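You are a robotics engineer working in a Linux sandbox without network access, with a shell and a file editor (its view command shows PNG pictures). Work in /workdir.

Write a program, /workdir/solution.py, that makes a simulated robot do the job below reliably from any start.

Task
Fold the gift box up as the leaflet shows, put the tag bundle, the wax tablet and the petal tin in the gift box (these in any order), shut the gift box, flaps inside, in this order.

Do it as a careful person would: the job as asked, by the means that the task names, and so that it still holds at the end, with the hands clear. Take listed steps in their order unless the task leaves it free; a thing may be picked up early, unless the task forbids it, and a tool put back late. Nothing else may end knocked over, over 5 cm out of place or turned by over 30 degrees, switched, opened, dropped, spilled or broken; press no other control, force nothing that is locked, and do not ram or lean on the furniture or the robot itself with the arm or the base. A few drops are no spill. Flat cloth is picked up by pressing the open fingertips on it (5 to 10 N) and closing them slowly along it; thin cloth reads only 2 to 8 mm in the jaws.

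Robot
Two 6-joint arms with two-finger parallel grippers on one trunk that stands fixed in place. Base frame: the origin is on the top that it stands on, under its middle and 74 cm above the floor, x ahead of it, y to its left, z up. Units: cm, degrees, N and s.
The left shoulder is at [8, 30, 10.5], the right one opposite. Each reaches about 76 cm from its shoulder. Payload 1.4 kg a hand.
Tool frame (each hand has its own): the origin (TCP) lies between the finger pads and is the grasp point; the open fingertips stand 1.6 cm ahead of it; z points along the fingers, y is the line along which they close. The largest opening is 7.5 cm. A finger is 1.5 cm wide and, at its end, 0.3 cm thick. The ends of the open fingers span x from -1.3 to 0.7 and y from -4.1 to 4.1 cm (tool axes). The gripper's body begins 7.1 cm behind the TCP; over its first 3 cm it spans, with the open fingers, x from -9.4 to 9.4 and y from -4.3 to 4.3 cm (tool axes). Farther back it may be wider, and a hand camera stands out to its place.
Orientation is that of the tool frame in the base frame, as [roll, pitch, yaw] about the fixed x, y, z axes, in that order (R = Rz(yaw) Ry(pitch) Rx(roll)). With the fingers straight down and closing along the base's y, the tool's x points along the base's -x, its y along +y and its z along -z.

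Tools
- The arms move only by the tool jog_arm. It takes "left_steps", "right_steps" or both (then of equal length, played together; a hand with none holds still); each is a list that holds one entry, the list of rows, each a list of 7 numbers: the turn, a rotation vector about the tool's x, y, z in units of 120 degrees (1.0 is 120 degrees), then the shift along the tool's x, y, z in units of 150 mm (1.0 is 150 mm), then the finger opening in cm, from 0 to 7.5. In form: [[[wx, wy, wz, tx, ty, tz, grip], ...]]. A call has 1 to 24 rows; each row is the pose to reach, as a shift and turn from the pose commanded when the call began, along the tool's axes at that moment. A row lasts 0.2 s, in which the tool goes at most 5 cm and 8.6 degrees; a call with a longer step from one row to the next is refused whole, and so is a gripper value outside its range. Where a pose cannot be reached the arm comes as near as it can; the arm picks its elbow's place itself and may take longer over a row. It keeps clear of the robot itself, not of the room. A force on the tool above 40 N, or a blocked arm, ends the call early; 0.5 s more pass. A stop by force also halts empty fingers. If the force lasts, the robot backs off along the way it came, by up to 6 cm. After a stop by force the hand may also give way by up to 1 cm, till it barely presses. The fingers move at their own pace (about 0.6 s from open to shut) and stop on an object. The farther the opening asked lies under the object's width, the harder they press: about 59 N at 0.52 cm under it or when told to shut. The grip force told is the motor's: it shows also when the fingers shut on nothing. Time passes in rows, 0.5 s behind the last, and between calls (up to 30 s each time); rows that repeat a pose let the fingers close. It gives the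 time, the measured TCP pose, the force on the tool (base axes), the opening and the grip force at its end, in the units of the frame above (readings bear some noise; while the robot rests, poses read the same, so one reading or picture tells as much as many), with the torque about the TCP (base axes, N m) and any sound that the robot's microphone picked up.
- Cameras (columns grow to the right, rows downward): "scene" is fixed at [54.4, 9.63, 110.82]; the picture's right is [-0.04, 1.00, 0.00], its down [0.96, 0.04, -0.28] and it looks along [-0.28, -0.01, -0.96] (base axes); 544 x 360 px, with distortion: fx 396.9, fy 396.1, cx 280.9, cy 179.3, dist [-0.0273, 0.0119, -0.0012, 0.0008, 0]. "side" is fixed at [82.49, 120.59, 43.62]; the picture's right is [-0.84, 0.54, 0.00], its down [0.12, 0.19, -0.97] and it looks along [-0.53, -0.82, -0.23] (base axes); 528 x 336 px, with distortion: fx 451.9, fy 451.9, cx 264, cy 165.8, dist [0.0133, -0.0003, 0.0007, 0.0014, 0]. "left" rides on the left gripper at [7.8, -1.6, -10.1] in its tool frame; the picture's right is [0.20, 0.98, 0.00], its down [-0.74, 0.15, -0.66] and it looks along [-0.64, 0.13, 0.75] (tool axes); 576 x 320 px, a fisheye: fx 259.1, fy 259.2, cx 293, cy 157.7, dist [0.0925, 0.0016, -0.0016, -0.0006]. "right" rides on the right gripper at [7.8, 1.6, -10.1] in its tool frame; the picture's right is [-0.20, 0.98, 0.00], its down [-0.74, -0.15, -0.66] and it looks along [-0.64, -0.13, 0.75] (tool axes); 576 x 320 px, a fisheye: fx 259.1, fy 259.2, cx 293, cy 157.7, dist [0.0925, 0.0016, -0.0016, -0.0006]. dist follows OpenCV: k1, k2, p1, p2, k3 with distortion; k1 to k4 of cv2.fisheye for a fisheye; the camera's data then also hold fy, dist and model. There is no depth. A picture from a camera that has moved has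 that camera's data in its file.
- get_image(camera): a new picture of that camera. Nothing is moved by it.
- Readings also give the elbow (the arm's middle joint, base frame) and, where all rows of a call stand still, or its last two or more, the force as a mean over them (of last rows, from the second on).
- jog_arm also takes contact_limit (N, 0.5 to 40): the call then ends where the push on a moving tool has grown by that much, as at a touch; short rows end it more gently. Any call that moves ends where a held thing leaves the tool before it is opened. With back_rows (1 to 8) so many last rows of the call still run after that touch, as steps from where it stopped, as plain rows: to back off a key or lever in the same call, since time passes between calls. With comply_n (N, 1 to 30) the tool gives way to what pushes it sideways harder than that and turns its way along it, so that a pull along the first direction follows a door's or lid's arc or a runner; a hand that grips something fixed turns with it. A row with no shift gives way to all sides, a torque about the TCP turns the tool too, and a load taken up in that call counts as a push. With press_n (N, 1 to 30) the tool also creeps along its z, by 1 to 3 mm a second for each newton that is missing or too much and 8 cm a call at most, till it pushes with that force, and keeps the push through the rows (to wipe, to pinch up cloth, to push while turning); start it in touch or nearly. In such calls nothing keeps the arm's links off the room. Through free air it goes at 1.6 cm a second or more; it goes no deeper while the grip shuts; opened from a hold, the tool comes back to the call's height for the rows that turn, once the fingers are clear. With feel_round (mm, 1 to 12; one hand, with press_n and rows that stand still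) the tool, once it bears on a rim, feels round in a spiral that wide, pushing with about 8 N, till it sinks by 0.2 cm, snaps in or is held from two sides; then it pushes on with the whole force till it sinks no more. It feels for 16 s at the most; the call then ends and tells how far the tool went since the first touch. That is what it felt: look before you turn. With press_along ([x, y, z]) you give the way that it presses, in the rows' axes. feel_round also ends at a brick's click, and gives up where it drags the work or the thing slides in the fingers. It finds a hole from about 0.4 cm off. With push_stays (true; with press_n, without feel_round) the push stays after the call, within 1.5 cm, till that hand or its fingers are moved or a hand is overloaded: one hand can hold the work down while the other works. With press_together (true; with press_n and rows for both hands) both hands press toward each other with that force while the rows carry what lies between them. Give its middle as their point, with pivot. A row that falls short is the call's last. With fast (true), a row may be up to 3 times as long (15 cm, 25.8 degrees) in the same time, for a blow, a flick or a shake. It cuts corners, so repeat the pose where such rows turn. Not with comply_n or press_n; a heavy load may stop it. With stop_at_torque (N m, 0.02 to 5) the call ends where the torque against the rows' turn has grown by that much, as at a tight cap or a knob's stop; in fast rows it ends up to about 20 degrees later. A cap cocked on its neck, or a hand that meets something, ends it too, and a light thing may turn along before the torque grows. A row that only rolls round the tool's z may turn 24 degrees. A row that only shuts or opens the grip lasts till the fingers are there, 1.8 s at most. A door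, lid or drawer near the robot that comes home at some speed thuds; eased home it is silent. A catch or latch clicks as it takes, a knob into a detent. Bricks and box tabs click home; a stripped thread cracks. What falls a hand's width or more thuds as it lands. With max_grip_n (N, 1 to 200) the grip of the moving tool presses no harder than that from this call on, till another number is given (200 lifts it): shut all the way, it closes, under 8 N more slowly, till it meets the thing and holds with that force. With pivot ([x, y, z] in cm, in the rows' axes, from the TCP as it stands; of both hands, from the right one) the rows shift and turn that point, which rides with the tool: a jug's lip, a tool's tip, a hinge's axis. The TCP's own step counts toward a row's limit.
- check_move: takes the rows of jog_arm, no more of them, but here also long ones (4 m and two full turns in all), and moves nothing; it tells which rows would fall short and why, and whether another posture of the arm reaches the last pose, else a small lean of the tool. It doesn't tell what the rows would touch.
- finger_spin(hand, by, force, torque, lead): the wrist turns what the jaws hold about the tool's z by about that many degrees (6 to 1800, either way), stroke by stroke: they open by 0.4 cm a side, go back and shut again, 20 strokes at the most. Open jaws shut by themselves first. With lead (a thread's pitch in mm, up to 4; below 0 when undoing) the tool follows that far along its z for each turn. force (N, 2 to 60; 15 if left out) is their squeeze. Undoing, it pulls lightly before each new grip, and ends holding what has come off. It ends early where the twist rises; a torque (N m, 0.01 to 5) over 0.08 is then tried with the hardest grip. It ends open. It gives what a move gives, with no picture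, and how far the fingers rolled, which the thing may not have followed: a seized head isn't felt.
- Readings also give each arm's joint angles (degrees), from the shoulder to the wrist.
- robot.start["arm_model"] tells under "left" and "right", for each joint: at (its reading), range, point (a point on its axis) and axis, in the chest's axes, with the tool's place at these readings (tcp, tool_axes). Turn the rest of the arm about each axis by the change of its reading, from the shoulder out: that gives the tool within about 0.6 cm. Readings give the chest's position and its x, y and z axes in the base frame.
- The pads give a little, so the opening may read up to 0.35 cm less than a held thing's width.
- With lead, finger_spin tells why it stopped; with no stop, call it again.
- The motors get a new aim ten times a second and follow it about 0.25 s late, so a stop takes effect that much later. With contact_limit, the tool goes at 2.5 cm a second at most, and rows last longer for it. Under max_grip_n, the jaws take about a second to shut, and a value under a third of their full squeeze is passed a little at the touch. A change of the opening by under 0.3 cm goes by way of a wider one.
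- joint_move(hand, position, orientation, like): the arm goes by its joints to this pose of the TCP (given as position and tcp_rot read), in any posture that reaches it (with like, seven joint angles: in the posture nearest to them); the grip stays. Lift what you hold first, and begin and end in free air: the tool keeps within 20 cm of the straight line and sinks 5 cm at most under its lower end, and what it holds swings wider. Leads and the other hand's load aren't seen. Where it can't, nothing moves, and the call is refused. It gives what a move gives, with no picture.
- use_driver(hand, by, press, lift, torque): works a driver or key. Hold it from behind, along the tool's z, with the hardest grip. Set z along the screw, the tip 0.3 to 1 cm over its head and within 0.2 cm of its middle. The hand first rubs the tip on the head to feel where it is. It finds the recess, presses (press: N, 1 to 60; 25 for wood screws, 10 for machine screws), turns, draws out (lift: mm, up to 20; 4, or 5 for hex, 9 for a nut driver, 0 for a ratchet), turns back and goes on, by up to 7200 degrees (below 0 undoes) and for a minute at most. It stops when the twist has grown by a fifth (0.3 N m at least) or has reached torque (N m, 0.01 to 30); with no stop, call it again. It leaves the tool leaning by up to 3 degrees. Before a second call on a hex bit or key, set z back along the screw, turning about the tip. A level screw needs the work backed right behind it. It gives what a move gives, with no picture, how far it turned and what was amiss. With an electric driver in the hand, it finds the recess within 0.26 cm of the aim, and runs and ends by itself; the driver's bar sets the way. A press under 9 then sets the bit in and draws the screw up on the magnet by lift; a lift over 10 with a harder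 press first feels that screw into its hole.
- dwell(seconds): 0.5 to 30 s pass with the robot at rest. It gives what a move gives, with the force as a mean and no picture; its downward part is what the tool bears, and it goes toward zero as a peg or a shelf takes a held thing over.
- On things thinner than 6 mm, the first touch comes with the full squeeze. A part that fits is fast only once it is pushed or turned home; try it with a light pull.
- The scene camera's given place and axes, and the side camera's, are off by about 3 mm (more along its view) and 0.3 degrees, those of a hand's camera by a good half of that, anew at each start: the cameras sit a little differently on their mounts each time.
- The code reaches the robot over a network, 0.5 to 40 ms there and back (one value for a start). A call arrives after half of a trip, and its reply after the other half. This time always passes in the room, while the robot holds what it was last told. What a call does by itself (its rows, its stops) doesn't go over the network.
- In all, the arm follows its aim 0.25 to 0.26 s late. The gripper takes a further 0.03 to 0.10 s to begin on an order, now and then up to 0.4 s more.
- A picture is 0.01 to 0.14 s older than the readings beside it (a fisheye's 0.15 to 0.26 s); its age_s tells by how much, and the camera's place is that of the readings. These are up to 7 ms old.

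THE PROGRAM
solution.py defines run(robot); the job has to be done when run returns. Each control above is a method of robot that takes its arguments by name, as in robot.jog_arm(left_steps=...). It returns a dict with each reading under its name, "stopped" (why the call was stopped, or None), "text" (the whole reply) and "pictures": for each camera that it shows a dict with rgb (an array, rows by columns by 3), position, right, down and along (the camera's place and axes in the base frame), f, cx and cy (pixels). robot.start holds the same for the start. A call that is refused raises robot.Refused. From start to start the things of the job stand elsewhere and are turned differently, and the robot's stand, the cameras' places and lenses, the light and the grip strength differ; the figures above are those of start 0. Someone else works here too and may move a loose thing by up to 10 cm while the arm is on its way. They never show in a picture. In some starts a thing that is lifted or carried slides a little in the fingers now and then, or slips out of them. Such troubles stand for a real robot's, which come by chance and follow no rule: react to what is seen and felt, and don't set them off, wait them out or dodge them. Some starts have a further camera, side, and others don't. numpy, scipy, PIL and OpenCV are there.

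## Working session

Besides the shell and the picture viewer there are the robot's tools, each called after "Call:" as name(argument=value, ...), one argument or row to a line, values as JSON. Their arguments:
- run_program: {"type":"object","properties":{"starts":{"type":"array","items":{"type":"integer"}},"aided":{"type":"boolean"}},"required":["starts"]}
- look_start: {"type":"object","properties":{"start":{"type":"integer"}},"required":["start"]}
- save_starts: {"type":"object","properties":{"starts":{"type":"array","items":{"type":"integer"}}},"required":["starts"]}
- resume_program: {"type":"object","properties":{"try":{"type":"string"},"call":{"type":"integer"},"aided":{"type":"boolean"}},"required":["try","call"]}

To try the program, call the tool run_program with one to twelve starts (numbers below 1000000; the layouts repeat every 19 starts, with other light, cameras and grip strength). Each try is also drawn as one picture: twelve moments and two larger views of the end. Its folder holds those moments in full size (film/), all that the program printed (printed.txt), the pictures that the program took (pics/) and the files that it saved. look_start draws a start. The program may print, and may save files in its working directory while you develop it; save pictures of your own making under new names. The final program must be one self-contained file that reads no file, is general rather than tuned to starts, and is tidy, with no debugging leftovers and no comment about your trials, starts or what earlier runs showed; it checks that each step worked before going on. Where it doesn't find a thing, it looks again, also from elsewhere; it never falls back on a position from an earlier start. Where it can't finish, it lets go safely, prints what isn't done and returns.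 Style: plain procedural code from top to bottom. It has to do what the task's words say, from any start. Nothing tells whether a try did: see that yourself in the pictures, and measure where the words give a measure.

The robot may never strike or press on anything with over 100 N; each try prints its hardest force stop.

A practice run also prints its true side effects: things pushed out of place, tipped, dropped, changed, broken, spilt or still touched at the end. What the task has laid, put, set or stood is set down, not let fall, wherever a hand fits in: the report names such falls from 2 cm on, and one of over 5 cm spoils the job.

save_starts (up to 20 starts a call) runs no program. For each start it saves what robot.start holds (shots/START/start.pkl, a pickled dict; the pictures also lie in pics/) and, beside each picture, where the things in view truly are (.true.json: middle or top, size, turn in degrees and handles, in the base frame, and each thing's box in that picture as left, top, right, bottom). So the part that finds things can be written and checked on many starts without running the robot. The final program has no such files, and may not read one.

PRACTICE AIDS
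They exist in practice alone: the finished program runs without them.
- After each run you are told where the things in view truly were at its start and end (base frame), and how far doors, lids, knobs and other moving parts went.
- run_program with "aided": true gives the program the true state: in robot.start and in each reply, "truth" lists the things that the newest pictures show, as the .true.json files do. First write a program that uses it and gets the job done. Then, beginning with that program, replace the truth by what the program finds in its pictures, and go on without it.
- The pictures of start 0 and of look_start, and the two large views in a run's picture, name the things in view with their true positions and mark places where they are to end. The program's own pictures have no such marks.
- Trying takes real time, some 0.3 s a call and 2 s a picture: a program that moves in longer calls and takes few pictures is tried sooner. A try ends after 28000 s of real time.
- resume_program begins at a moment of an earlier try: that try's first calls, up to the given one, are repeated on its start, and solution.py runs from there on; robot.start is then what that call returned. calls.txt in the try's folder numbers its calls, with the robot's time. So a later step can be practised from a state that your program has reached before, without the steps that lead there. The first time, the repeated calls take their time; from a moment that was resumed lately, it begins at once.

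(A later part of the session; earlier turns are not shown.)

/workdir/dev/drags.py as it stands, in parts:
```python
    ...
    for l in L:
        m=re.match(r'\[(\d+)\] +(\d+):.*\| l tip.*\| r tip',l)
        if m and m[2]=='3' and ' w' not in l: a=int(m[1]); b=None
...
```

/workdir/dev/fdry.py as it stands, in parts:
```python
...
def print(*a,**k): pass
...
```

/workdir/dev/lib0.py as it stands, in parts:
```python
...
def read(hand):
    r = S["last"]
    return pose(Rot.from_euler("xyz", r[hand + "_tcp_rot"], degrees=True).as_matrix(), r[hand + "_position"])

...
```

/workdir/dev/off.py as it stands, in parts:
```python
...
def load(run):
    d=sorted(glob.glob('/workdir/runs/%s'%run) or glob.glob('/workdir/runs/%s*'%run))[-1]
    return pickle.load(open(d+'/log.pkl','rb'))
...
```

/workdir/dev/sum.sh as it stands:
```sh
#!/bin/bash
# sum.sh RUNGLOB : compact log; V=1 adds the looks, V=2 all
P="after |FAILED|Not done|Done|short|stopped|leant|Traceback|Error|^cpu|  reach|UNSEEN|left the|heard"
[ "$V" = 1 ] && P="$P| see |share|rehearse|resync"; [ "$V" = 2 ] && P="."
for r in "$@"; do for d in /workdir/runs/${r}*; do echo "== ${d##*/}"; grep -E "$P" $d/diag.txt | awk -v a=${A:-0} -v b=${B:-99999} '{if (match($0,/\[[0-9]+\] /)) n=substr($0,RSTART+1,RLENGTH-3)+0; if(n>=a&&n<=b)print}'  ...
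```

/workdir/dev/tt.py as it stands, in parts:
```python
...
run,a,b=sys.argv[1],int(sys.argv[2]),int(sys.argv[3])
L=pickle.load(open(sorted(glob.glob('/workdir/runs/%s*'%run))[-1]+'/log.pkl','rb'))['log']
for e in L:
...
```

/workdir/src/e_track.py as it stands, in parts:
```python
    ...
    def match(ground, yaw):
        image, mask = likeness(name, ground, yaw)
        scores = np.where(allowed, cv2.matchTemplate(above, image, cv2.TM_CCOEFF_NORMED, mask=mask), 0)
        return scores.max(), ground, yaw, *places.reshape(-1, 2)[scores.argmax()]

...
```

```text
truly, at the start (base frame, cm): gift box middle [24.0, 2.7, 0.2], turned 124.0 degrees; tag bundle middle [46.6, -12.0, 0.8], turned -105.0 degrees; gift box inside top [23.8, 2.6, 0.3], turned 124.0 degrees; wax tablet middle [34.7, -14.6, 0.8], turned -45.0 degrees; petal tin middle [-0.7, 21.2, 0.9], turned 75.0 degrees; gift box right front ear middle [24.9, 16.9, 0.2], turned to -0.0 degrees (shut 90.0, open 0.0); gift box inner wall middle [35.1, 10.1, 0.2], turned to -0.0 degrees (shut 90.0, open 0.0); gift box wall top middle [33.1, 8.7, 0.2], turned to -0.0 degrees (shut 90.0, open 0.0); gift box front wall middle [31.0, 7.4, 0.2], turned to -0.0 degrees (shut 90.0, open 0.0); gift box left back ear middle [23.3, -11.3, 0.2], turned to 0.0 degrees (shut 90.0, open 0.0); gift box left side middle [30.2, -6.7, 0.2], turned to 0.0 degrees (shut 90.0, open 0.0); gift box left front ear middle [37.4, -1.9, 0.2], turned to -0.0 degrees (shut 90.0, open 0.0); gift box left lid wing middle [15.8, -15.0, 0.2], turned to 0.0 degrees (shut 90.0, open 0.0); gift box right side middle [17.7, 12.1, 0.2], turned to 0.0 degrees (shut 90.0, open 0.0); gift box back wall middle [17.0, -1.9, 0.2], turned to -0.0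 degrees (shut 90.0, open 0.0); gift box right back ear middle [10.8, 7.5, 0.2], turned to 0.0 degrees (shut 90.0, open 0.0)
truly, at the end (base frame, cm): gift box middle [31.5, 9.4, 0.2], turned 132.0 degrees; tag bundle middle [46.6, -12.0, 0.8], turned -105.0 degrees; gift box inside top [31.4, 9.3, 0.3], turned 132.0 degrees; wax tablet middle [34.7, -14.6, 0.8], turned -45.0 degrees; petal tin middle [-0.7, 21.2, 0.9], turned 75.0 degrees; gift box right front ear middle [31.7, 18.2, 2.4], turned to 89.5 degrees (shut 90.0, open 0.0); gift box wall top middle [36.0, 13.4, 4.5], turned to 78.7 degrees (shut 90.0, open 0.0); gift box front wall middle [36.2, 13.6, 2.3], turned to 89.4 degrees (shut 90.0, open 0.0); gift box inner wall middle [35.7, 13.1, 2.5], turned to 100.1 degrees (shut 90.0, open 0.0); gift box right side middle [25.4, 16.3, 2.3], turned to 88.5 degrees (shut 90.0, open 0.0); gift box left front ear middle [40.3, 8.5, 2.4], turned to 89.5 degrees (shut 90.0, open 0.0); gift box left lid wing middle [25.9, -9.3, 0.2], turned to 0.3 degrees (shut 90.0, open 0.0); gift box right back ear middle [22.3, 10.4, 2.4], turned to 81.6 degrees (shut 90.0, open 0.0); gift box left side middle [37.7, 2.5, 2.3], turned to 88.7 degrees (shut 90.0, open 0.0); gift box left back ear middle [31.4, 0.2, 2.4], turned to 82.4 degrees (shut 90.0, open 0.0); gift box back wall middle [25.2, 3.8, 0.2], turned to -0.1 degrees (shut 90.0, open 0.0)
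truly, parts that move: gift box right front ear turns from 90 (shut) to 0 (open) degrees: -0 at the start, -19.6 to 139.6 on the way, 89.5 at the end; gift box inner wall turns from 90 (shut) to 0 (open) degrees: -0 at the start, -1.1 to 112 on the way, 100.1 at the end; gift box wall top turns from 90 (shut) to 0 (open) degrees: -0 at the start, -0 to 98.3 on the way, 78.7 at the end; gift box front wall turns from 90 (shut) to 0 (open) degrees: -0 at the start, -0.3 to 91.7 on the way, 89.4 at the end; gift box left back ear turns from 90 (shut) to 0 (open) degrees: 0 at the start, -15 to 139.9 on the way, 82.4 at the end; gift box left side turns from 90 (shut) to 0 (open) degrees: 0 at the start, 0 to 141.5 on the way, 88.7 at the end; gift box left front ear turns from 90 (shut) to 0 (open) degrees: -0 at the start, -15.1 to 140 on the way, 89.5 at the end; gift box left lid wing turns from 90 (shut) to 0 (open) degrees: 0 at the start, 0 to 0.4 on the way, 0.3 at the end
Not done: could not lock the inner wall.
cpu 318 calls 398 time 1078

start 71: the program ran to its end; ended at 1615 s after 584 calls; force stops 0; side effects: none; picture: runs/066_start71/film.png
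truly, at the start (base frame, cm): gift box middle [19.9, -7.8, 0.2], turned 82.0 degrees; tag bundle middle [18.0, -39.7, 0.8], turned -168.0 degrees; gift box inside top [19.7, -7.8, 0.3], turned 82.0 degrees; wax tablet middle [11.2, -56.9, 0.8], turned 171.0 degrees; petal tin middle [25.7, 15.8, 0.9], turned -46.0 degrees; gift box left front ear middle [26.7, -20.3, 0.2], turned to -0.0 degrees (shut 90.0, open 0.0); gift box inner wall middle [33.1, -9.8, 0.2], turned to -0.0 degrees (shut 90.0, open 0.0); gift box wall top middle [30.7, -9.4, 0.2], turned to -0.0 degrees (shut 90.0, open 0.0); gift box front wall middle [28.2, -9.0, 0.2], turned to -0.0 degrees (shut 90.0, open 0.0); gift box left side middle [18.2, -19.0, 0.2], turned to 0.0 degrees (shut 90.0, open 0.0); gift box right front ear middle [30.1, 2.1, 0.2], turned to -0.0 degrees (shut 90.0, open 0.0); gift box right side middle [21.5, 3.4, 0.2], turned to 0.0 degrees (shut 90.0, open 0.0); gift box left back ear middle [9.9, -17.7, 0.2], turned to 0.0 degrees (shut 90.0, open 0.0); gift box right back ear middle [13.3, 4.6, 0.2], turned to 0.0 degrees (shut 90.0, open 0.0); gift box back wall middle [11.5, -6.6, 0.2], turned to -0.0 degrees (shut 90.0, open 0.0); gift box left lid wing middle [1.9, -15.5, 0.2], turned to 0.0 degrees (shut 90.0, open 0.0)
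truly, at the end (base frame, cm): gift box middle [23.3, -10.2, 0.2], turned -1.0 degrees; tag bundle middle [28.1, -11.1, 1.1], turned -1.0 degrees; gift box inside top [23.3, -10.0, 0.3], turned -1.0 degrees; wax tablet middle [18.2, -11.1, 1.1], turned 0.0 degrees; petal tin middle [23.4, -9.5, 1.2], turned -64.0 degrees; gift box right front ear middle [29.7, -16.2, 2.3], turned to 89.5 degrees (shut 90.0, open 0.0); gift box wall top middle [23.3, -16.1, 4.5], turned to 81.8 degrees (shut 90.0, open 0.0); gift box right side middle [32.5, -10.3, 2.3], turned to 89.7 degrees (shut 90.0, open 0.0); gift box right lid wing middle [32.1, -9.8, 3.0], turned to 87.5 degrees (shut 90.0, open 0.0); gift box front wall middle [23.3, -16.5, 2.3], turned to 89.4 degrees (shut 90.0, open 0.0); gift box lid flap middle [23.3, -15.3, 2.9], turned to 87.1 degrees (shut 90.0, open 0.0); gift box inner wall middle [23.3, -15.7, 2.4], turned to 97.2 degrees (shut 90.0, open 0.0); gift box lid middle [23.3, -9.4, 4.5], turned to 92.3 degrees (shut 90.0, open 0.0); gift box right back ear middle [30.1, -4.3, 2.3], turned to 89.3 degrees (shut 90.0, open 0.0); gift box left front ear middle [16.8, -16.0, 2.3], turned to 89.5 degrees (shut 90.0, open 0.0); gift box back wall middle [23.4, -3.8, 2.3], turned to 86.9 degrees (shut 90.0, open 0.0)
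truly, parts that move: gift box left front ear turns from 90 (shut) to 0 (open) degrees: -0 at the start, -11.1 to 140.5 on the way, 89.5 at the end; gift box inner wall turns from 90 (shut) to 0 (open) degrees: -0 at the start, -1.6 to 111.9 on the way, 97.2 at the end; gift box wall top turns from 90 (shut) to 0 (open) degrees: -0 at the start, -0 to 98.5 on the way, 81.8 at the end; gift box front wall turns from 90 (shut) to 0 (open) degrees: -0 at the start, -0.2 to 92.8 on the way, 89.4 at the end; gift box left side turns from 90 (shut) to 0 (open) degrees: 0 at the start, 0 to 139.7 on the way, 89.7 at the end; gift box right front ear turns from 90 (shut) to 0 (open) degrees: -0 at the start, -18.3 to 139.7 on the way, 89.5 at the end; gift box right side turns from 90 (shut) to 0 (open) degrees: 0 at the start, 0 to 142.5 on the way, 89.7 at the end; gift box left back ear turns from 90 (shut) to 0 (open) degrees: 0 at the start, -11 to 140.2 on the way, 89.3 at the end
Done: the gift box is folded, packed and shut.
cpu 418 calls 584 time 1615

start 72: the program ran to its end; ended at 1574 s after 554 calls; force stops 0; side effects: none; picture: runs/066_start72/film.png
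truly, at the start (base frame, cm): gift box middle [21.9, 13.4, 0.2], turned 89.0 degrees; tag bundle middle [21.4, -16.5, 0.8], turned 172.0 degrees; gift box inside top [21.7, 13.4, 0.3], turned 89.0 degrees; wax tablet middle [12.3, -13.4, 0.8], turned 111.0 degrees; petal tin middle [10.9, 45.0, 0.9], turned -37.0 degrees; gift box right front ear middle [30.8, 24.5, 0.2], turned to -0.0 degrees (shut 90.0, open 0.0); gift box inner wall middle [35.2, 13.1, 0.2], turned to -0.0 degrees (shut 90.0, open 0.0); gift box wall top middle [32.8, 13.1, 0.2], turned to -0.0 degrees (shut 90.0, open 0.0); gift box right side middle [22.1, 24.7, 0.2], turned to 0.0 degrees (shut 90.0, open 0.0); gift box front wall middle [30.3, 13.2, 0.2], turned to -0.0 degrees (shut 90.0, open 0.0); gift box right back ear middle [13.8, 24.9, 0.2], turned to 0.0 degrees (shut 90.0, open 0.0); gift box left front ear middle [30.2, 1.9, 0.2], turned to -0.0 degrees (shut 90.0, open 0.0); gift box back wall middle [13.4, 13.6, 0.2], turned to -0.0 degrees (shut 90.0, open 0.0); gift box left side middle [21.6, 2.1, 0.2], turned to 0.0 degrees (shut 90.0, open 0.0); gift box right lid wing middle [5.5, 24.0, 0.2], turned to 0.0 degrees (shut 90.0, open 0.0); gift box lid middle [5.5, 13.8, 0.2], turned to -0.0 degrees (shut 90.0, open 0.0)
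truly, at the end (base frame, cm): gift box middle [23.5, -11.0, 0.2], turned 1.0 degrees; tag bundle middle [27.8, -11.9, 1.1], turned 180.0 degrees; gift box inside top [23.5, -10.9, 0.3], turned 1.0 degrees; wax tablet middle [18.9, -10.5, 1.1], turned 1.0 degrees; petal tin middle [23.1, -10.3, 1.9], turned 150.0 degrees; gift box right front ear middle [30.1, -16.9, 2.3], turned to 89.5 degrees (shut 90.0, open 0.0); gift box wall top middle [23.6, -17.0, 4.5], turned to 82.5 degrees (shut 90.0, open 0.0); gift box right lid wing middle [32.3, -10.5, 3.0], turned to 87.4 degrees (shut 90.0, open 0.0); gift box right side middle [32.7, -10.9, 2.3], turned to 89.5 degrees (shut 90.0, open 0.0); gift box front wall middle [23.6, -17.3, 2.3], turned to 89.4 degrees (shut 90.0, open 0.0); gift box lid flap middle [23.6, -16.1, 3.0], turned to 87.4 degrees (shut 90.0, open 0.0); gift box inner wall middle [23.6, -16.6, 2.4], turned to 96.4 degrees (shut 90.0, open 0.0); gift box lid middle [23.5, -10.3, 4.6], turned to 91.9 degrees (shut 90.0, open 0.0); gift box left front ear middle [17.2, -17.0, 2.3], turned to 89.5 degrees (shut 90.0, open 0.0); gift box right back ear middle [30.2, -5.0, 2.3], turned to 89.3 degrees (shut 90.0, open 0.0); gift box back wall middle [23.5, -4.7, 2.3], turned to 86.9 degrees (shut 90.0, open 0.0)
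truly, parts that move: gift box right front ear turns from 90 (shut) to 0 (open) degrees: -0 at the start, -26 to 140.4 on the way, 89.5 at the end; gift box inner wall turns from 90 (shut) to 0 (open) degrees: -0 at the start, -2.1 to 111.6 on the way, 96.4 at the end; gift box wall top turns from 90 (shut) to 0 (open) degrees: -0 at the start, -0 to 97.1 on the way, 82.5 at the end; gift box right side turns from 90 (shut) to 0 (open) degrees: 0 at the start, 0 to 145.3 on the way, 89.5 at the end; gift box front wall turns from 90 (shut) to 0 (open) degrees: -0 at the start, -0.3 to 92.9 on the way, 89.4 at the end; gift box right back ear turns from 90 (shut) to 0 (open) degrees: 0 at the start, -25.9 to 139.9 on the way, 89.3 at the end; gift box left front ear turns from 90 (shut) to 0 (open) degrees: -0 at the start, -21.9 to 140.3 on the way, 89.5 at the end; gift box back wall turns from 90 (shut) to 0 (open) degrees: -0 at the start, -2.4 to 90.6 on the way, 86.9 at the end
Done: the gift box is folded, packed and shut.
cpu 433 calls 554 time 1574
```

```bash
cd /workdir; cat > dev/wt2.py <<'E'
# wt2.py GLOBS : WT after each step from the lock on
import glob,re,sys
for g in sys.argv[1:]:
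  for d in sorted(glob.glob('/workdir/runs/'+g+'*')):
    out='';last=None
    for m in re.finditer(r'\[(\d+)\] after ([^:]*):.*?WT=(\d+)',open(d+'/diag.txt').read()):
        if m[2][:4] in('lock','pres','crea') or (last and m[3]!=last): out+=' %s%s'%(m[2][:4],m[3])
        if m[2][:4]=='lock' or last: last=m[3]
    print(d[-7:],out)
E
python3 dev/wt2.py 066; A=225 V=1 dev/sum.sh 066_start63; A=290 V=1 dev/sum.sh 066_start69
```

```text
start57  crea18 crea46 lock82 pres89 rais83 pres83 move82 move81
start58  crea49 lock80 pres91 rais79 pres79 move78
start60  crea46 lock46 lock56 lock56 lock81 pres84 rais80 pres80 move79
start62  crea44 lock82 pres92 rais87 pres87 move86 move84 move83 move82 move81
start63  crea46 lock47 lock29 lock20 lock20
start64  crea45 lock77 lock80 pres90 rais81 pres86 move84 move83 move81
start65  crea44 lock81 pres87 rais84 pres90 move88 move87 move85 move84
start66  crea42 lock79 pres79 rais75 pres76 move75 move74 move73 shut74
start67  crea46 lock78 pres90 rais81 pres88 move86 move84 move92 move89
start69  crea43 lock43 lock43 lock53 lock79
start71  crea42 lock80 pres90 rais87 pres91 move89 move88 move87 move85 move84 move82
start72  crea43 lock79 pres87 rais81 pres90 move88 move86 move84 move83 shut82
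== 066_start63
[235] see FW,WT .97 FW=49 WT=6 sll(.1 -.1 .5) slr(-.2 -.2 -.4) ERR box(.13 -.02 .2)
[235] raise front wall: box(-.1 .0 -.2) FW=52 WT=1 IW=1
[240] see .98 sll(.0 .0 .2) slr(-.1 .1 .1) ERR box(.15 .01 .5)
[259] see WT,IW .97 WT=44 IW=8 sll(-.0 -.0 .5) slr(-.2 -.1 -.4) ERR box(.16 -.20 -.2) IW 8/1
[259] crease front wall's top: box(-.2 .2 .2) FW=53 WT=46 IW=1
[264] see .94 sll(.0 -.1 .4) slr(-.0 -.1 -.0) ERR box(.17 -.04 -.2) IW 8/1
 [273] stopped in row 1 (left hand): held thing left tool; commanded pose is now measured one
 [288] stopped in row 4 (left hand): held thing left tool; commanded pose is now measured one
 resync right [ .04 -.09 .35 1.55 1.13 -.68]
[313] see FW,WT,IW,BE+,BE- .97 FW=55 WT=50 IW=59 BE+=81 BE-=84 sll(.1 -.2 .3) slr(-.2 -.2 -.5) ERR box(.20 -.09 .1)
[313] lock inner wall: box(-.2 .1 -.1) FW=53 WT=47 IW=63
[318] see .96 slr(-.1 .0 .1) sll(-.1 -.2 .3) ERR box(.24 -.31 -.3)
 [326] stopped in row 1 (right hand): held thing left tool; commanded pose is now measured one
 [332] stopped in row 4 (right hand): held thing left tool; commanded pose is now measured one
 [337] stopped in row 2 (right hand): held thing left tool; commanded pose is now measured one
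 resync left [ .1 .07 .37 -1.81 1.03 .37]
[367] see FW,WT,IW,BE+,BE- .97 FW=56 WT=35 IW=59 BE+=81 BE-=83 slr(.0 -.0 .3) sll(-.3 .2 -.5) ERR box(.30 -.28 -.3) IW 59/68 WT 35/29
[367] lock inner wall: box(-.3 .3 .3) FW=53 WT=29 IW=68
[372] see .95 slr(.0 .2 .3) sll(.1 -.0 .1) ERR box(.34 -.26 .3) IW 59/68 WT 36/29
 FAILED
[393] see FW,WT,IW,BE+,BE- .98 FW=50 WT=42 IW=51 BE+=83 BE-=83 slr(.0 -.1 .3) sll(-.0 .2 -.3) ERR box(.21 -.17 -.1) IW 51/68 WT 42/20
[393] lock inner wall: box(-.2 .2 .1) FW=53 WT=20 IW=68
[398] see .98 slr(-.1 .1 .3) sll(.0 -.0 .2) ERR box(.23 -.22 .1) IW 51/68 WT 42/20
 FAILED
[419] see FW,WT,IW,BE+,BE- .98 FW=49 WT=47 IW=48 BE+=83 BE-=82 slr(.0 -.1 .3) sll(.0 .1 -.2) ERR box(.14 -.13 .1) FE+ 78/83 IW 48/68 WT 47/2
[419] lock inner wall: box(-.1 .1 -.1) FW=53 WT=20 IW=68
Not done: could not lock inner wall.
cpu 288 calls 419 time 1061
== 066_start69
 [293] stopped in row 3 (left hand): held thing left tool; commanded pose is now measured one
 [295] stopped in row 3 (left hand): force on tool passed its limit at 40 N (the readings are from stop); commanded pose is now measured one
 FAILED
 resync right [-0. .09 1.04 .1 1.25 -.97]
[307] see FW,WT,IW,BE+,BE- .96 FW=53 WT=66 IW=49 BE+=83 BE-=77 moved(.5 .1 -.6) sll(.2 -.2 .2) slr(-.1 -.2 -.5) ERR box(.24 -.25 -.3) WT 66/
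[307] lock inner wall: box(-.2 .3 .3) BE-=77 FW=53 WT=53 IW=62
 rehearse [30.79 9.91] 40 [] [1.2]
 rehearse [30.99 10.9 ] 45 [0.6] [1.2]
 rehearse [29.94 11.96] 45 [0.6] [1.7]
 rehearse [32.05 9.83] 45 [0.6] [0.9]
[312] see .98 sll(.1 .1 .0) slr(.0 -.2 -.0) ERR box(.19 -.25 -.3) IW 50/62 WT 67/53
[325] see box .98 sll(.1 .1 -.7) slr(-.1 -.2 -.5) ERR box(.16 -.35 -.4) WT 67/53 IW 51/62
[325] move: box(-.2 .3 .4) BE-=77 FW=52 WT=53 IW=62
[330] see .97 sll(.1 -.1 .2) slr(-.0 -.1 -.1) ERR box(.13 -.30 -.2) IW 51/62 WT 66/53
 [360] stopped in row 2 (left hand): force on tool passed its limit at 40 N (the readings are from stop); commanded pose is now measured one
 FAILED
 resync left [ .58 .05 .84 -.93 1.87 .37]
 resync right [ .29 -.05 .52 1.03 1.94 -.6 ]
[373] see FW,WT,IW,BE+,BE- .96 BE+=82 BE-=75 sll(.0 -.1 .4) slr(-.1 -.1 -.1) ERR box(.20 -.24 -.0) WT 84/79 IW 95/100
[373] lock inner wall: box(-.2 .2 .0) BE-=75
[380] see .98 slr(-.1 -.2 -.1) sll(.2 -.0 -.3) ERR box(.20 -.27 -.0) WT 84/79 IW 95/100 pet(-.7 -.2 13)
 resync right [ .79 .18 .48 -.24 1.74 -.2 ]
[398] see S-,BE- .98 S-=89 BE-=82 slr(-.1 -.0 .2) sll(.5 .2 -1.0) ERR box(.11 -.23 -.0) WT 84/79 IW 95/100
[398] turn an ear in: box(-.1 .2 .0)
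Not done: could not lock inner wall.
cpu 318 calls 398 time 1078
```

```bash
cd /workdir; A=264 B=310 V=2 W=150 dev/sum.sh 066_start63; grep -n "PLAN lock" runs/066_start{57,58,60,62,63,64,65,66,67,69,71,72}/diag.txt | cut -c15-130
```

```text
== 066_start63
[264] see .94 sll(.0 -.1 .4) slr(-.0 -.1 -.0) ERR box(.17 -.04 -.2) IW 8/1
[266] 4: box(-.2 .0 .2) FW=88 WT=54 LID=-0 | l tip(7.1 -.0 6.5) d(-.3 .0 -.2) F(8 -4 1) w4.97
[267] 5: box(-.2 .0 .2) FE+=101 FE-=101 FW=92 WT=55 IW=6 | l tip(6.4 .0 6.2) d(.5 .1 .4) F(9 -3 5) w4.98
[268] 6: box(-.2 .0 .2) IW=14 | l tip(6.3 .0 5.9) d(1.0 .1 1.0) F(8 -1 10) w4.98
[269] 7: box(-.2 .0 .2) FW=83 WT=76 IW=44 | l tip(4.5 .5 1.5) d(-.7 .5 -2.3) F(1 -0 4) w4.44
[270] 8: box(-.2 .0 .2) WT=45 IW=87 | l tip(4.9 .5 1.1) d(-.2 .6 -1.7) F(4 -5 1) w3.79
[271] 9: box(-.2 .0 .2) FW=87 WT=18 IW=118 | l tip(5.1 .5 .9) d(-.2 .6 -1.0) F(1 -4 2) w3.29
[272] 10: box(-.2 .0 .2) FW=88 WT=55 IW=104 | l tip(5.5 .5 .9) d(-.0 .6 -.5) F(-1 0 -4) w2.33
 [273] stopped in row 1 (left hand): held thing left tool; commanded pose is now measured one
[274] 11: box(-.2 .0 .2) WT=66 | l tip(5.7 .3 1.0) d(.0 .4 -.1) F(-2 3 -5) w1.70
[275] 12: box(-.2 .0 .2) FW=90 WT=69 IW=111 | l tip(6.1 .4 1.0) d(.1 .4 -.2) F(-7 5 -1) w0.87
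[276] 13: box(-.2 .0 .2) | l tip(6.0 .2 1.1) d(.3 .3 -.1) F(7 -2 2) w0.87
[277] 14: box(-.2 .0 .2) | l tip(6.1 .4 1.0) d(-.3 .5 -.2) F(-8 6 -1) w0.87
[278] 15: box(-.1 .0 -.0) IW=108 | l tip(6.0 .1 1.2) d(-.1 .1 -.0) F(5 -2 -0) w1.28
[279] 16: box(-.1 .0 -.0) IW=110 | l tip(5.9 .0 .4) d(-.2 .0 -.3) F(2 0 12) w0.99
[280] 17: box(-.1 .0 -.0) | l tip(6.1 .3 .3) d(-.1 .3 -.2) F(-3 2 18) w0.98
[281] 18: box(-.1 .0 -.0) WT=70 | l tip(6.0 -.1 .6) d(-.1 -.1 .0) F(5 -3 1) w0.98
[282] 19: FW=86 WT=57 IW=82 | l tip(4.9 -.1 .7) d(.1 -.0 -.4) F(3 -2 0) w3.62
[283] 20: FW=89 WT=61 IW=107 | l tip(5.7 .1 .7) d(.0 .1 -.4) F(-5 4 -3) w1.70
[284] 21: WT=71 IW=110 | l tip(6.1 .2 .8) d(.1 .2 -.4) F(-6 4 1) w0.86
[285] 22: FW=90 | l tip(5.9 .0 .9) d(.3 .0 -.3) F(8 -5 0) w0.86
[286] 23: | l tip(6.1 .2 .9) d(-.3 .2 -.3) F(-7 4 0) w0.86
[287] 24: WT=70 | l tip(5.9 -.0 1.0) d(-.1 .0 -.2) F(3 -1 -0) w1.02
 [288] stopped in row 4 (left hand): held thing left tool; commanded pose is now measured one
[289] 25: WT=72 IW=108 | l tip(6.1 .2 .3) d(.1 .3 -.4) F(-3 -0 19) w1.02
[290] 26: | l tip(6.1 .3 .3) d(-.1 .4 -.3) F(-4 2 19) w0.97
[291] 27: | l tip(5.9 -.1 .7) d(-.0 -.0 .1) F(6 -3 2) w0.92
[292] 28: IW=107 | l tip(6.0 -.0 1.0) d(.0 .0 -.0) F(-2 1 -3) w1.53
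[293] 29: | l tip(6.2 -.5 3.0) d(.2 -.5 .6) F(-1 1 -3) w1.53
[294] 30: IW=109 | l tip(6.1 -.3 2.8) d(.2 -.3 .6) F(3 -2 7) w0.87
[295] 31: | l tip(6.0 -.2 2.5) d(.1 -.2 .9) F(-0 -1 22) w0.87
[296] 32: | l tip(5.9 .0 1.8) d(-.0 .0 .8) F(-2 0 27) w0.88
[297] 33: | l tip(6.0 .0 1.8) d(-.2 .0 1.2) F(-0 -2 32) w0.88
[298] 34: IW=108 | l tip(5.7 -.1 1.8) d(-.0 -.2 1.2) F(1 0 32) w0.88
[299] 35: | l tip(6.1 -.3 2.7) d(.2 -.4 1.9) F(-6 4 7) w0.88
[300] 36: WT=70 | l tip(5.8 .1 .9) d(-.1 .0 -.4) F(2 -1 2) w2.96
[301] 37: | l tip(6.2 .1 6.8) d(.3 -.0 -.2) F(-0 -0 -2) w2.96
[302] 38: FW=53 WT=48 IW=64 | l tip(5.7 .2 5.7) d(-.2 .2 -.3) F(5 -4 2) w0.32
[303] 39: FW=52 WT=49 IW=68 | l tip(5.8 .2 5.2) d(-.1 .1 .6) F(3 -1 10) w0.34
[304] 40: FW=55 WT=51 IW=73 | l tip(5.5 .3 4.6) d(-.4 .3 .1) F(-1 1 15) w0.34
[305] 41: | l tip(5.7 .4 4.7) d(-.2 .3 .1) F(-4 2 5) w0.34
[306] 42: FW=53 WT=47 IW=63 | l tip(6.0 .0 8.7) d(.1 -.1 -.3) F(-1 1 -3) w3.05
 resync right [ .04 -.09 .35 1.55 1.13 -.68]
57/diag.txt:137:PLAN lock the inner wall 2.74 | r az90 dip66 cam-90 joints 1.2 palm 0.2 fingers 1.4 | l az-6 dip50 c
58/diag.txt:128:PLAN lock the inner wall 2.06 | l az-90 dip66 cam90 palm 0.4 fingers 1.3 | r az13 dip50 cam-85 | gap
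60/diag.txt:156:PLAN lock the inner wall 1.41 | l az-90 dip78 cam90 palm 1.1 | r az14 dip50 cam-114 | gap 2.4
60/diag.txt:173:PLAN lock the inner wall 1.40 | l az-90 dip78 cam90 palm 1.1 | r az14 dip50 cam-113 | gap 2.4
60/diag.txt:188:PLAN lock the inner wall 1.35 | l az-90 dip78 cam90 | r az11 dip50 cam-87 | gap 2.5
60/diag.txt:196:PLAN lock the inner wall 1.37 | l az-90 dip90 cam90 joints 0.9 | r az11 dip62 cam-88 | gap 2.0
62/diag.txt:128:PLAN lock the inner wall 2.33 | r az90 dip78 cam-90 joints 0.6 palm 0.6 | l az-11 dip50 cam87 | gap 
63/diag.txt:131:PLAN lock the inner wall 2.05 | l az-90 dip66 cam90 palm 0.4 fingers 1.3 | r az11 dip50 cam-87 | gap
63/diag.txt:177:PLAN lock the inner wall 2.09 | r az90 dip54 cam-90 fingers 1.0 | l az-53 dip62 cam175 fingers 1.3 |
63/diag.txt:223:PLAN lock the inner wall 1.49 | r az90 dip66 cam-90 fingers 1.4 | l az-16 dip50 cam82 | gap 3.4
63/diag.txt:237:PLAN lock the inner wall 1.71 | r az90 dip54 cam-90 palm 0.9 fingers 1.1 | l az-16 dip62 cam83 | gap
64/diag.txt:126:PLAN lock the inner wall 2.44 | l az-90 dip78 cam90 joints 0.7 palm 0.7 | r az10 dip50 cam-87 | gap 
64/diag.txt:143:PLAN lock the inner wall 2.10 | l az-90 dip54 cam90 fingers 1.0 | r az45 dip62 cam177 fingers 1.0 | 
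65/diag.txt:120:PLAN lock the inner wall 2.29 | l az-90 dip78 cam90 joints 0.7 palm 0.7 | r az14 dip50 cam-84 | gap 
66/diag.txt:131:PLAN lock the inner wall 2.15 | l az-90 dip78 cam90 joints 0.6 palm 0.9 | r az14 dip50 cam-83 | gap 
67/diag.txt:131:PLAN lock the inner wall 2.12 | l az-90 dip66 cam90 palm 0.3 fingers 1.3 | r az14 dip62 cam-85 | gap
69/diag.txt:116:PLAN lock the inner wall 2.31 | l az-90 dip66 cam90 palm 0.3 fingers 1.4 | r az13 dip50 cam-114 | ga
69/diag.txt:123:PLAN lock the inner wall 2.45 | l az-90 dip78 cam90 palm 0.7 | r az14 dip50 cam-84 | gap 1.2
69/diag.txt:131:PLAN lock the inner wall 2.63 | l az-90 dip90 cam90 joints 1.0 palm 0.8 | r az-28 dip50 cam-126 palm
69/diag.txt:155:PLAN lock the inner wall 3.48 | l az-90 dip54 cam90 itself 1.4 fingers 1.0 | r az12 dip62 cam144 | g
69/diag.txt:172:PLAN lock the inner wall 2.87 | l az-90 dip54 cam90 fingers 1.0 | r az48 dip62 cam180 fingers 1.1 | 
71/diag.txt:132:PLAN lock the inner wall 2.19 | l az-90 dip78 cam90 joints 0.6 palm 0.9 | r az13 dip50 cam-85 | gap 
72/diag.txt:111:PLAN lock the inner wall 2.41 | r az90 dip66 cam-90 palm 0.2 fingers 1.3 | l az-6 dip62 cam66 | gap 
```

```bash
cd /workdir; cat > dev/lk.py <<'E'
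# lk.py GLOBS : lock attempts, stage by stage
import glob,re,sys,pickle
for g in sys.argv[1:]:
  for d in sorted(glob.glob('/workdir/runs/'+g+'*')):
    try: L={e['n']:e for e in pickle.load(open(d+'/log.pkl','rb'))['log']}
    except Exception: continue
    on=False; out=''
    for l in open(d+'/diag.txt'):
        if l.startswith('PLAN'): on=l.startswith('PLAN lock'); out=d[-11:].replace('start','')+' '+' '.join(l.split('|')[1].split()[0:3:2]) if on and '|' in l else ''; last=None
        m=re.match(r'\[(\d+)\] +(\d+):',l)
        if on and m:
            t={x['name'][9:]:x.get('now') for x in L[int(m[1])]['r'].get('truth',[])}
            if 'wall top' in t and 'inner wall' in t:
                v=(t['wall top'],t['inner wall'])
                if last is None or max(abs(v[0]-last[0]),abs(v[1]-last[1]))>2.5:
                    if v[1]>30: out+=' %s:%.0f/%.0f'%(m[2],*v)
                    last=v
        if on and 'click' in l: out+=' '+'C'*l.count('click')
        if on and '40 N' in l: out+=' F40'
        if on and 'after lock' in l: print(out); on=False
E
python3 dev/lk.py 052 059 066; grep -n "inner\|\"top\"" src/c_see.py | head
```

```text
/052_0 r dip66 8:94/44 9:96/50 10:77/84 11:74/92 12:70/111 16:77/103 20:79/100 CC
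052_20 l dip66 7:64/39 8:97/39 9:96/52 10:76/85 11:77/91 12:70/111 17:73/108 20:74/104 25:79/101 CC
052_21 r dip66 8:49/86 9:18/118 10:59/100 11:61/110 12:64/116 16:69/111 19:54/83 20:63/107 21:67/113 24:70/110 28:54/83 29:61/107 30:65/115 33:68/111 37:60/90 38:41/65
052_21 r dip54 4:41/65 6:45/77 7:41/95 8:52/100 9:58/102 10:61/108 11:65/115 15:69/111 18:51/90 19:57/110 20:63/117 23:66/113 27:52/88 28:55/112 29:61/118 32:66/114 36:64/96 37:41/65
052_21 l dip54 4:41/65 6:45/78 7:8/117 8:-1/126 10:1/130 11:56/123 14:59/120 18:43/99 19:53/114 20:58/121 23:58/116 24:61/119 27:47/93 28:46/120 29:58/122 33:61/118 36:54/101 37:29/70
052_21 l dip66 4:40/81 5:30/71 8:22/86 9:24/88 12:29/89
052_22 l dip78
052_22 l dip90 9:98/48 10:98/58 11:70/108 15:75/104 CC 16:81/99
052_25 l dip78 7:61/41 8:97/41 9:98/49 10:81/77 11:72/95 12:70/110 CC 16:80/101
052_26 l dip66 7:59/32 8:65/34 9:98/51 10:95/64 11:74/95 12:69/111 17:76/104 CC 25:80/100
052_27 l dip66 8:75/71 9:85/65 10:76/84 11:75/92 12:69/111 16:75/105 19:76/102 CC 25:81/100
052_28 l dip78 8:98/36 9:98/46 10:97/55 11:93/64 12:69/111 15:69/104 18:69/109 19:65/74 20:73/95 21:69/111 26:79/101 CC
052_31 l dip66 8:99/30 9:98/48 10:97/59 11:80/84 12:70/110 CC 17:82/98
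052_37 l dip66 9:99/50 10:98/58 11:82/82 12:70/110 27:77/104 CC 34:81/99
059_40 l dip66 8:97/42 9:97/50 10:96/62 11:70/108 15:73/107 16:79/102 CC
059_42 l dip66 8:32/102 9:61/88 10:68/96 11:71/98 12:70/110 16:77/103 25:80/100 CC F40
059_43 r dip78 8:98/36 9:98/46 10:97/58 11:81/82 12:70/111 CC 16:80/100
059_49 l dip66 8:96/42 9:97/52 10:97/60 11:82/80 12:70/110 16:78/101
059_49 l dip54 4:79/100 CC 15:82/99
059_50 l dip66 9:98/50 10:97/60 11:81/83 12:70/110 CC 17:82/98
059_51 l dip66 8:98/40 9:98/49 10:97/59 11:87/73 12:70/110 CC 16:81/100
059_52 l dip78 9:68/72 10:67/90 11:70/98 12:69/111 16:72/108 25:75/105 CC 31:80/100 F40
059_53 l dip66 7:68/45 8:73/68 9:73/76 10:72/88 11:73/97 12:69/111 16:72/108 20:66/102 21:69/111 26:72/108 34:78/103 40:80/99 CC
059_54 l dip66 8:96/35 9:98/51 10:84/78 11:70/108 14:69/111 CC 16:82/99
059_55 r dip66 9:98/45 10:98/56 11:90/68 12:69/111 15:70/106 CC 17:82/98
059_56 l dip66 8:98/33 9:98/45 10:98/56 11:88/70 12:70/110 17:77/103 24:79/100 CC
066_57 r dip66 8:99/34 9:99/45 10:98/57 11:84/76 12:69/111 16:76/104 CC 17:82/99
066_58 l dip66 8:99/32 9:98/46 10:97/58 11:91/67 12:70/110 24:70/107 28:72/99 29:73/96 30:70/110 CC 32:80/100
066_60 l dip78
066_60 l dip78 9:98/43 10:98/57
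066_60 l dip78
066_60 l dip90 4:67/32 5:70/37 8:81/44 9:94/50 11:96/60 12:81/84 14:77/90 17:75/93 19:69/71 20:80/86 21:70/110 24:70/105 25:70/108 30:69/111 33:73/107 34:78/103 CC 40:81/98
066_62 r dip78 9:99/45 10:98/58 11:86/75 12:69/111 CC 17:83/98
066_63 l dip66 7:76/44 8:45/87 9:18/118 10:55/104 11:66/103 12:69/111 15:70/108 19:57/82 20:61/107 21:71/110 38:48/64 39:49/68 40:51/73 42:47/63
066_63 r dip54 4:46/62 6:40/80 7:7/116 8:-2/124 10:53/116 11:58/121 15:62/118 18:45/94 19:53/113 20:58/121 26:61/118 27:60/111 28:55/112 29:60/120 35:55/101 36:29/70 37:32/74 38:36/81 39:38/86 41:29/68
066_63 r dip66 4:37/77 5:29/70 8:14/91 9:19/94
066_63 r dip54 4:36/75 5:29/69 8:16/94
066_64 l dip78 9:99/43 10:98/56 11:90/68 12:68/112 15:75/104
066_64 l dip54 4:77/101 CC 17:81/100
066_65 l dip78 8:99/32 9:98/50 10:97/58 11:74/93 12:71/110 15:77/102 CC 16:81/99
066_66 l dip78 7:58/46 8:97/44 9:76/74 10:83/78 11:77/90 12:71/109 17:74/106 CC 25:80/100
066_67 l dip66 8:52/79 9:65/84 10:71/93 11:76/93 12:69/111 19:62/77 20:69/100 21:69/112 24:70/109 25:74/107 CC 34:80/101
066_69 l dip66
066_69 l dip78
066_69 l dip90 7:67/33 8:98/35 9:98/50 10:87/74 11:75/93 12:69/111 15:70/108 F40
066_69 l dip54 4:51/61 6:51/72 7:46/89 8:66/87 9:70/93 10:70/99 11:68/112 15:72/107 18:74/104 31:77/104 F40
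066_71 l dip78 8:98/33 9:98/50 10:97/60 11:69/112 15:70/108 17:80/101 CC
066_72 r dip66 8:93/39 9:80/70 10:88/72 11:78/87 12:70/111 19:63/79 20:71/99 21:69/111 25:76/104 CC 32:80/101
22:        "top": ("front", (10.55, 0), (0, -1), mirrored([(11.25, 8.85), (10.55, 8.85)])),
23:        "inner": ("top", (11.25, 0), (0, -1),
226:    inner, outer = (sample(picture["smooth"], spots + (normals * np.where(line, side * (offsets[:, 1:2] - 3), offsets[:, 3:] + side))[:, None])
228:    peaks = np.where(line, 200 + (inner + outer) @ [1, -1, 0], (outer - inner) @ [0.7, 0.15, 0.15])
```

```bash
cd /workdir; sed -n 8,34p src/c_see.py; cat > dev/tab.py <<'E'
import glob,re,sys,pickle,numpy as np,cv2
P=[]
for g in sys.argv[1:]:
  for d in sorted(glob.glob('/workdir/runs/'+g+'*')):
    try: L=pickle.load(open(d+'/log.pkl','rb'))['log']
    except Exception: continue
    cl=0;last=None
    for e in L:
        cl+=str(e['r'].get('heard')).count('click')
        t={x['name'][9:]:x.get('now') for x in e['r'].get('truth',[])}
        if all(k in t for k in('wall top','inner wall','front wall')):
            a=np.radians(np.cumsum([t['front wall'],t['wall top'],t['inner wall']]))
            p=(np.array([4.3,.7,4.4])*np.exp(1j*a)).sum()
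            if p!=last: P.append((p.real,p.imag,cl,d[-2:] in('63','21'),e['n']))
            last=p
im=np.full((600,1100,3),255,np.uint8)
X=lambda x:int(900+x*500); Y=lambda z:int(480-z*700)
for x in np.arange(-1.7,.3,.1): cv2.line(im,(X(x),0),(X(x),600),(220,)*3); cv2.putText(im,'%.1f'%x,(X(x)-15,590),0,.4,(0,0,0))
for z in np.arange(-.1,.7,.1): cv2.line(im,(0,Y(z)),(1100,Y(z)),(220,)*3); cv2.putText(im,'%.1f'%z,(5,Y(z)),0,.4,(0,0,0))
for x,z,c,bad,n in P: cv2.circle(im,(X(x),Y(z)),2,(0,0,255) if bad else (0,150,0) if c>1 else (255,0,0),-1)
cv2.imwrite('/workdir/v/a.png',im)
E
python3 dev/tab.py 052 059 063 066
```

```text
# Corners of a finger (y from its pad outward) and of half the gripper's body, as the hand's own camera sees them.
FINGER_CORNERS = np.array([[0.3, 0, 1.6], [-0.6, 0, 1.6], [-0.6, 0.4, 1.6], [0.6, 0, -6.5], [0.6, 2.2, -4.2], [0.6, 2.2, -6.5], [-9, 0, -5], [-3, 2.2, -3]])
PALM_CORNERS = np.array([[0.8, 0, -6.4], [0.8, 4.5, -6.4], [0.8, 4.5, -12], [0.8, 0, -12]])


def mirrored(half):
    return half + [(x, -y) for x, y in half[::-1]]


def cut_pattern():
    """For each panel: its parent, a point and the direction of its crease, and its outline when flat."""
    panels = {
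        "floor": (None, (0, 0), (1, 0), mirrored([(FRONT, FLANK), (-FRONT, FLANK)])),
        "front": ("floor", (FRONT, 0), (0, -1), mirrored([(10.55, 9.3), (FRONT, 9.3)])),
        "top": ("front", (10.55, 0), (0, -1), mirrored([(11.25, 8.85), (10.55, 8.85)])),
        "inner": ("top", (11.25, 0), (0, -1),
                  mirrored([(15.22, 3.4), (15.5, 3.6), (15.5, 6.5), (15.22, 6.7), (15.22, 8.65), (11.25, 8.85)])),
        "back": ("floor", (-FRONT, 0), (0, 1), mirrored([(-FRONT, 9.3), (-10.55, 9.3)])),
        "lid": ("back", (-10.55, 0), (0, 1), mirrored([(-10.55, 8.7), (-22.1, 8.7)])),
        "flap": ("lid", (-22.1, 0), (0, 1), mirrored([(-22.1, 8.1), (-25.48, 7.0)])),
    }
    for s in (1, -1):
        for name, parent, point, axis, outline in (
            ("side", "floor", (0, FLANK * s), (s, 0), [(5.9, FLANK), (5.9, 13.45), (-5.9, 13.45), (-5.9, FLANK)]),
            ("front ear", ("side", s), (5.9, 0), (0, -1), [(11.4, 9.6), (11.4, 12.2), (9.5, 13.2), (5.9, 13.2), (5.9, 9.6)]),
            ("back ear", ("side", s), (-5.9, 0), (0, 1), [(-5.9, 9.6), (-5.9, 13.2), (-9, 13.2), (-10.8, 12.2), (-10.8, 9.6)]),
            ("wing", "lid", (0, 8.7 * s), (s, 0),
```

View /workdir/v/a.png

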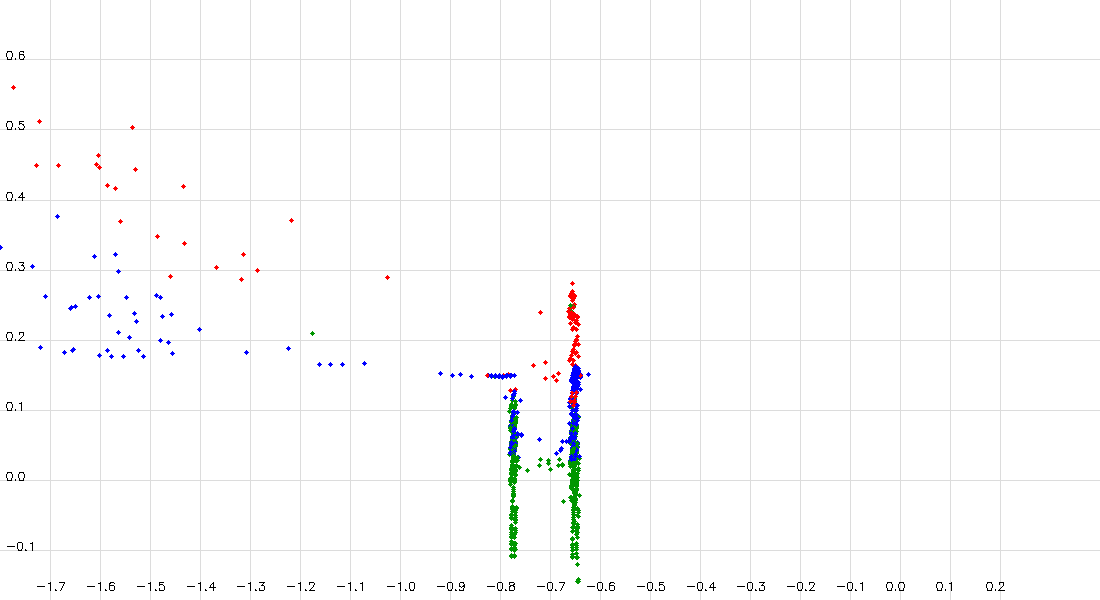

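```bash
cd /workdir; sed -n '157,195p' runs/066_start60/diag.txt | sed -E 's/(FE|BE|S)[+-]=[0-9]+ //g; s/box\([^)]*\) //' | cut -c1-150;  sed -n '117,130p' runs/066_start69/diag.txt | sed -E 's/(FE|BE|S)[+-]=[0-9]+ //g; s/box\([^)]*\) //' | cut -c1-150
```

```text
[291] see  0.95 sll(0.1 -0.1 0.2) slr(-0.1 -0.1 0.1) ERR IW 11/1 BE- 83/71 WT 38/46
   [292] stopped in row 13 (right hand): the arm was blocked (hand on something outside); the commanded pose is now the measured one
   FAILED
   resync right [ 0.17  0.    0.77  1.35  1.82 -1.  ]
[304] see FW,WT,IW,BE+,BE- 0.96 FW=51 WT=37 IW=11 sll(0.0 -0.0 0.1) slr(0.0 0.0 -0.2) ERR IW 11/1 WT 37/46
[304] after lock the inner wall: FW=50 WT=46 IW=1
PLAN turn an ear in 1.04 | r az90 dip84 cam-71 | l az-112 dip62 cam-14 itself 1.1 | gap 4.2
[311] see  0.96 slr(-0.1 0.0 -0.1) sll(0.1 -0.0 -0.1) ERR IW 12/1
[313]   2: | r tip(-6.6 -6.6 2.9) d(0.2 -0.1 0.3) F(1 -1 3) w3.98
[314]   3: | r tip(-6.7 -6.6 2.8) d(0.1 -0.1 0.2) F(-2 -1 3) w0.20
[315]   7: tilt1 | r tip(-3.5 -7.7 2.8) d(-0.2 -0.3 0.3) F(-10 -1 -3) w0.20
[317]   10: | r tip(-6.1 -6.5 3.0) d(0.1 -0.2 0.3) F(7 -0 3) w0.20
[318]   11: | r tip(-6.0 -6.3 2.9) d(0.2 -0.0 0.2) F(4 -0 1) w2.00
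[319]   12: | r tip(-6.1 -7.1 7.0) d(0.1 -0.1 -0.1) F(0 2 -3) w2.00
[327] see S-,BE- 0.96 slr(-0.1 0.1 0.2) sll(0.2 0.1 -0.4) ERR IW 12/1 WT 39/46
[327] after turn an ear in: FW=50 WT=46 IW=1
PLAN lock the inner wall 1.40 | l az-90 dip78 cam90 palm 1.1 | r az14 dip50 cam-113 | gap 2.4
[332] see  0.95 sll(0.2 -0.1 0.2) slr(-0.1 0.1 0.0) ERR IW 12/1 WT 39/46
[334]   4: FW=85 WT=54 | l tip(7.0 0.1 6.6) d(-0.3 0.1 -0.2) F(5 -6 2) w5.02
[335]   5: FW=92 WT=57 IW=7 | l tip(5.9 0.0 5.9) d(0.0 0.1 0.1) F(6 -5 5) w5.01
[336]   6: WT=56 IW=20 | l tip(5.7 0.1 5.4) d(0.5 0.1 0.5) F(6 -4 10) w5.03
[337]   7: FW=91 WT=97 | l tip(5.2 0.2 3.0) d(0.1 0.2 -0.8) F(2 0 7) w4.57
[338]   8: WT=98 IW=28 | l tip(4.5 0.3 2.2) d(-0.4 0.3 -0.6) F(3 -2 8) w3.70
[339]   9: IW=43 | l tip(5.2 0.3 1.8) d(-0.0 0.3 -0.1) F(0 -1 9) w2.86
   [340] stopped in row 1 (left hand): the held thing left the tool; the commanded pose is now the measured one
   [341] stopped in row 5 (right hand): the arm was blocked; the commanded pose is now the measured one
[341]   10: IW=57 | l tip(5.4 0.4 1.4) d(0.0 0.0 0.0) F(-1 -2 2) w2.32
   FAILED
   resync right [ 0.14  0.16  0.53  1.59  1.92 -1.2 ]
[353] see FW,WT,IW,BE+,BE- 0.97 FW=56 WT=48 IW=39 moved(0.1 0.4 3.7) sll(0.0 -0.2 0.3) slr(-0.0 -0.1 -0.1) ERR IW 39/30 WT 48/56 FE- 78/84
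[353] after lock the inner wall: FW=52 WT=56 IW=30
PLAN lock the inner wall 1.35 | l az-90 dip78 cam90 | r az11 dip50 cam-87 | gap 2.5
[359] see  0.93 sll(0.0 -0.4 0.3) slr(0.1 0.1 -0.0) ERR IW 39/30 WT 48/56 FE- 77/84
   [360] stopped in row 13 (right hand): the arm was blocked; the commanded pose is now the measured one
   [361] stopped in row 5 (right hand): the arm was blocked; the commanded pose is now the measured one
   FAILED
   resync right [ 0.06  0.27  0.71  1.19  1.92 -1.19]
[374] see FW,WT,IW,BE+,BE- 0.97 FW=55 WT=30 IW=58 sll(0.1 -0.1 0.2) slr(0.0 -0.1 -0.3) ERR IW 58/30 WT 30/56 FE- 77/84
[374] after lock the inner wall: FW=52 WT=56 IW=30
[238] see  0.92 sll(0.1 -0.1 0.3) slr(-0.1 -0.3 -0.1) ERR IW -9/1 WT 53/43
   [239] stopped in row 13 (right hand): the arm was blocked (hand on something outside); the commanded pose is now the measured one
   FAILED
   resync right [ 0.34  0.12  1.29  0.41  2.44 -0.97]
[251] see FW,WT,IW,BE+,BE- 0.89 FW=49 WT=47 IW=-1 moved(-0.5 -0.0 -0.3) sll(-0.1 -0.1 0.2) slr(-0.1 -0.3 -0.5) ERR box(0.13 -0.37 -0.3)
[251] after lock the inner wall: FW=50 WT=43 IW=1
PLAN lock the inner wall 2.45 | l az-90 dip78 cam90 palm 0.7 | r az14 dip50 cam-84 | gap 1.2
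[257] see  0.92 sll(0.1 -0.2 0.3) slr(0.0 -0.2 -0.2) ERR box(0.12 -0.37 -0.5)
   [258] stopped in row 13 (right hand): the arm was blocked; the commanded pose is now the measured one
   [259] stopped in row 5 (right hand): the arm was blocked; the commanded pose is now the measured one
   FAILED
   resync right [ 0.45  0.43  1.49  0.12  2.85 -1.25]
[272] see FW,WT,IW,BE+,BE- 0.90 FW=50 WT=40 IW=6 moved(-1.1 0.3 -0.4) sll(-0.1 -0.0 0.3) slr(-0.1 -0.2 -0.6) ERR box(0.16 -0.34 -0.4)
[272] after lock the inner wall: FW=50 WT=43 IW=1
```

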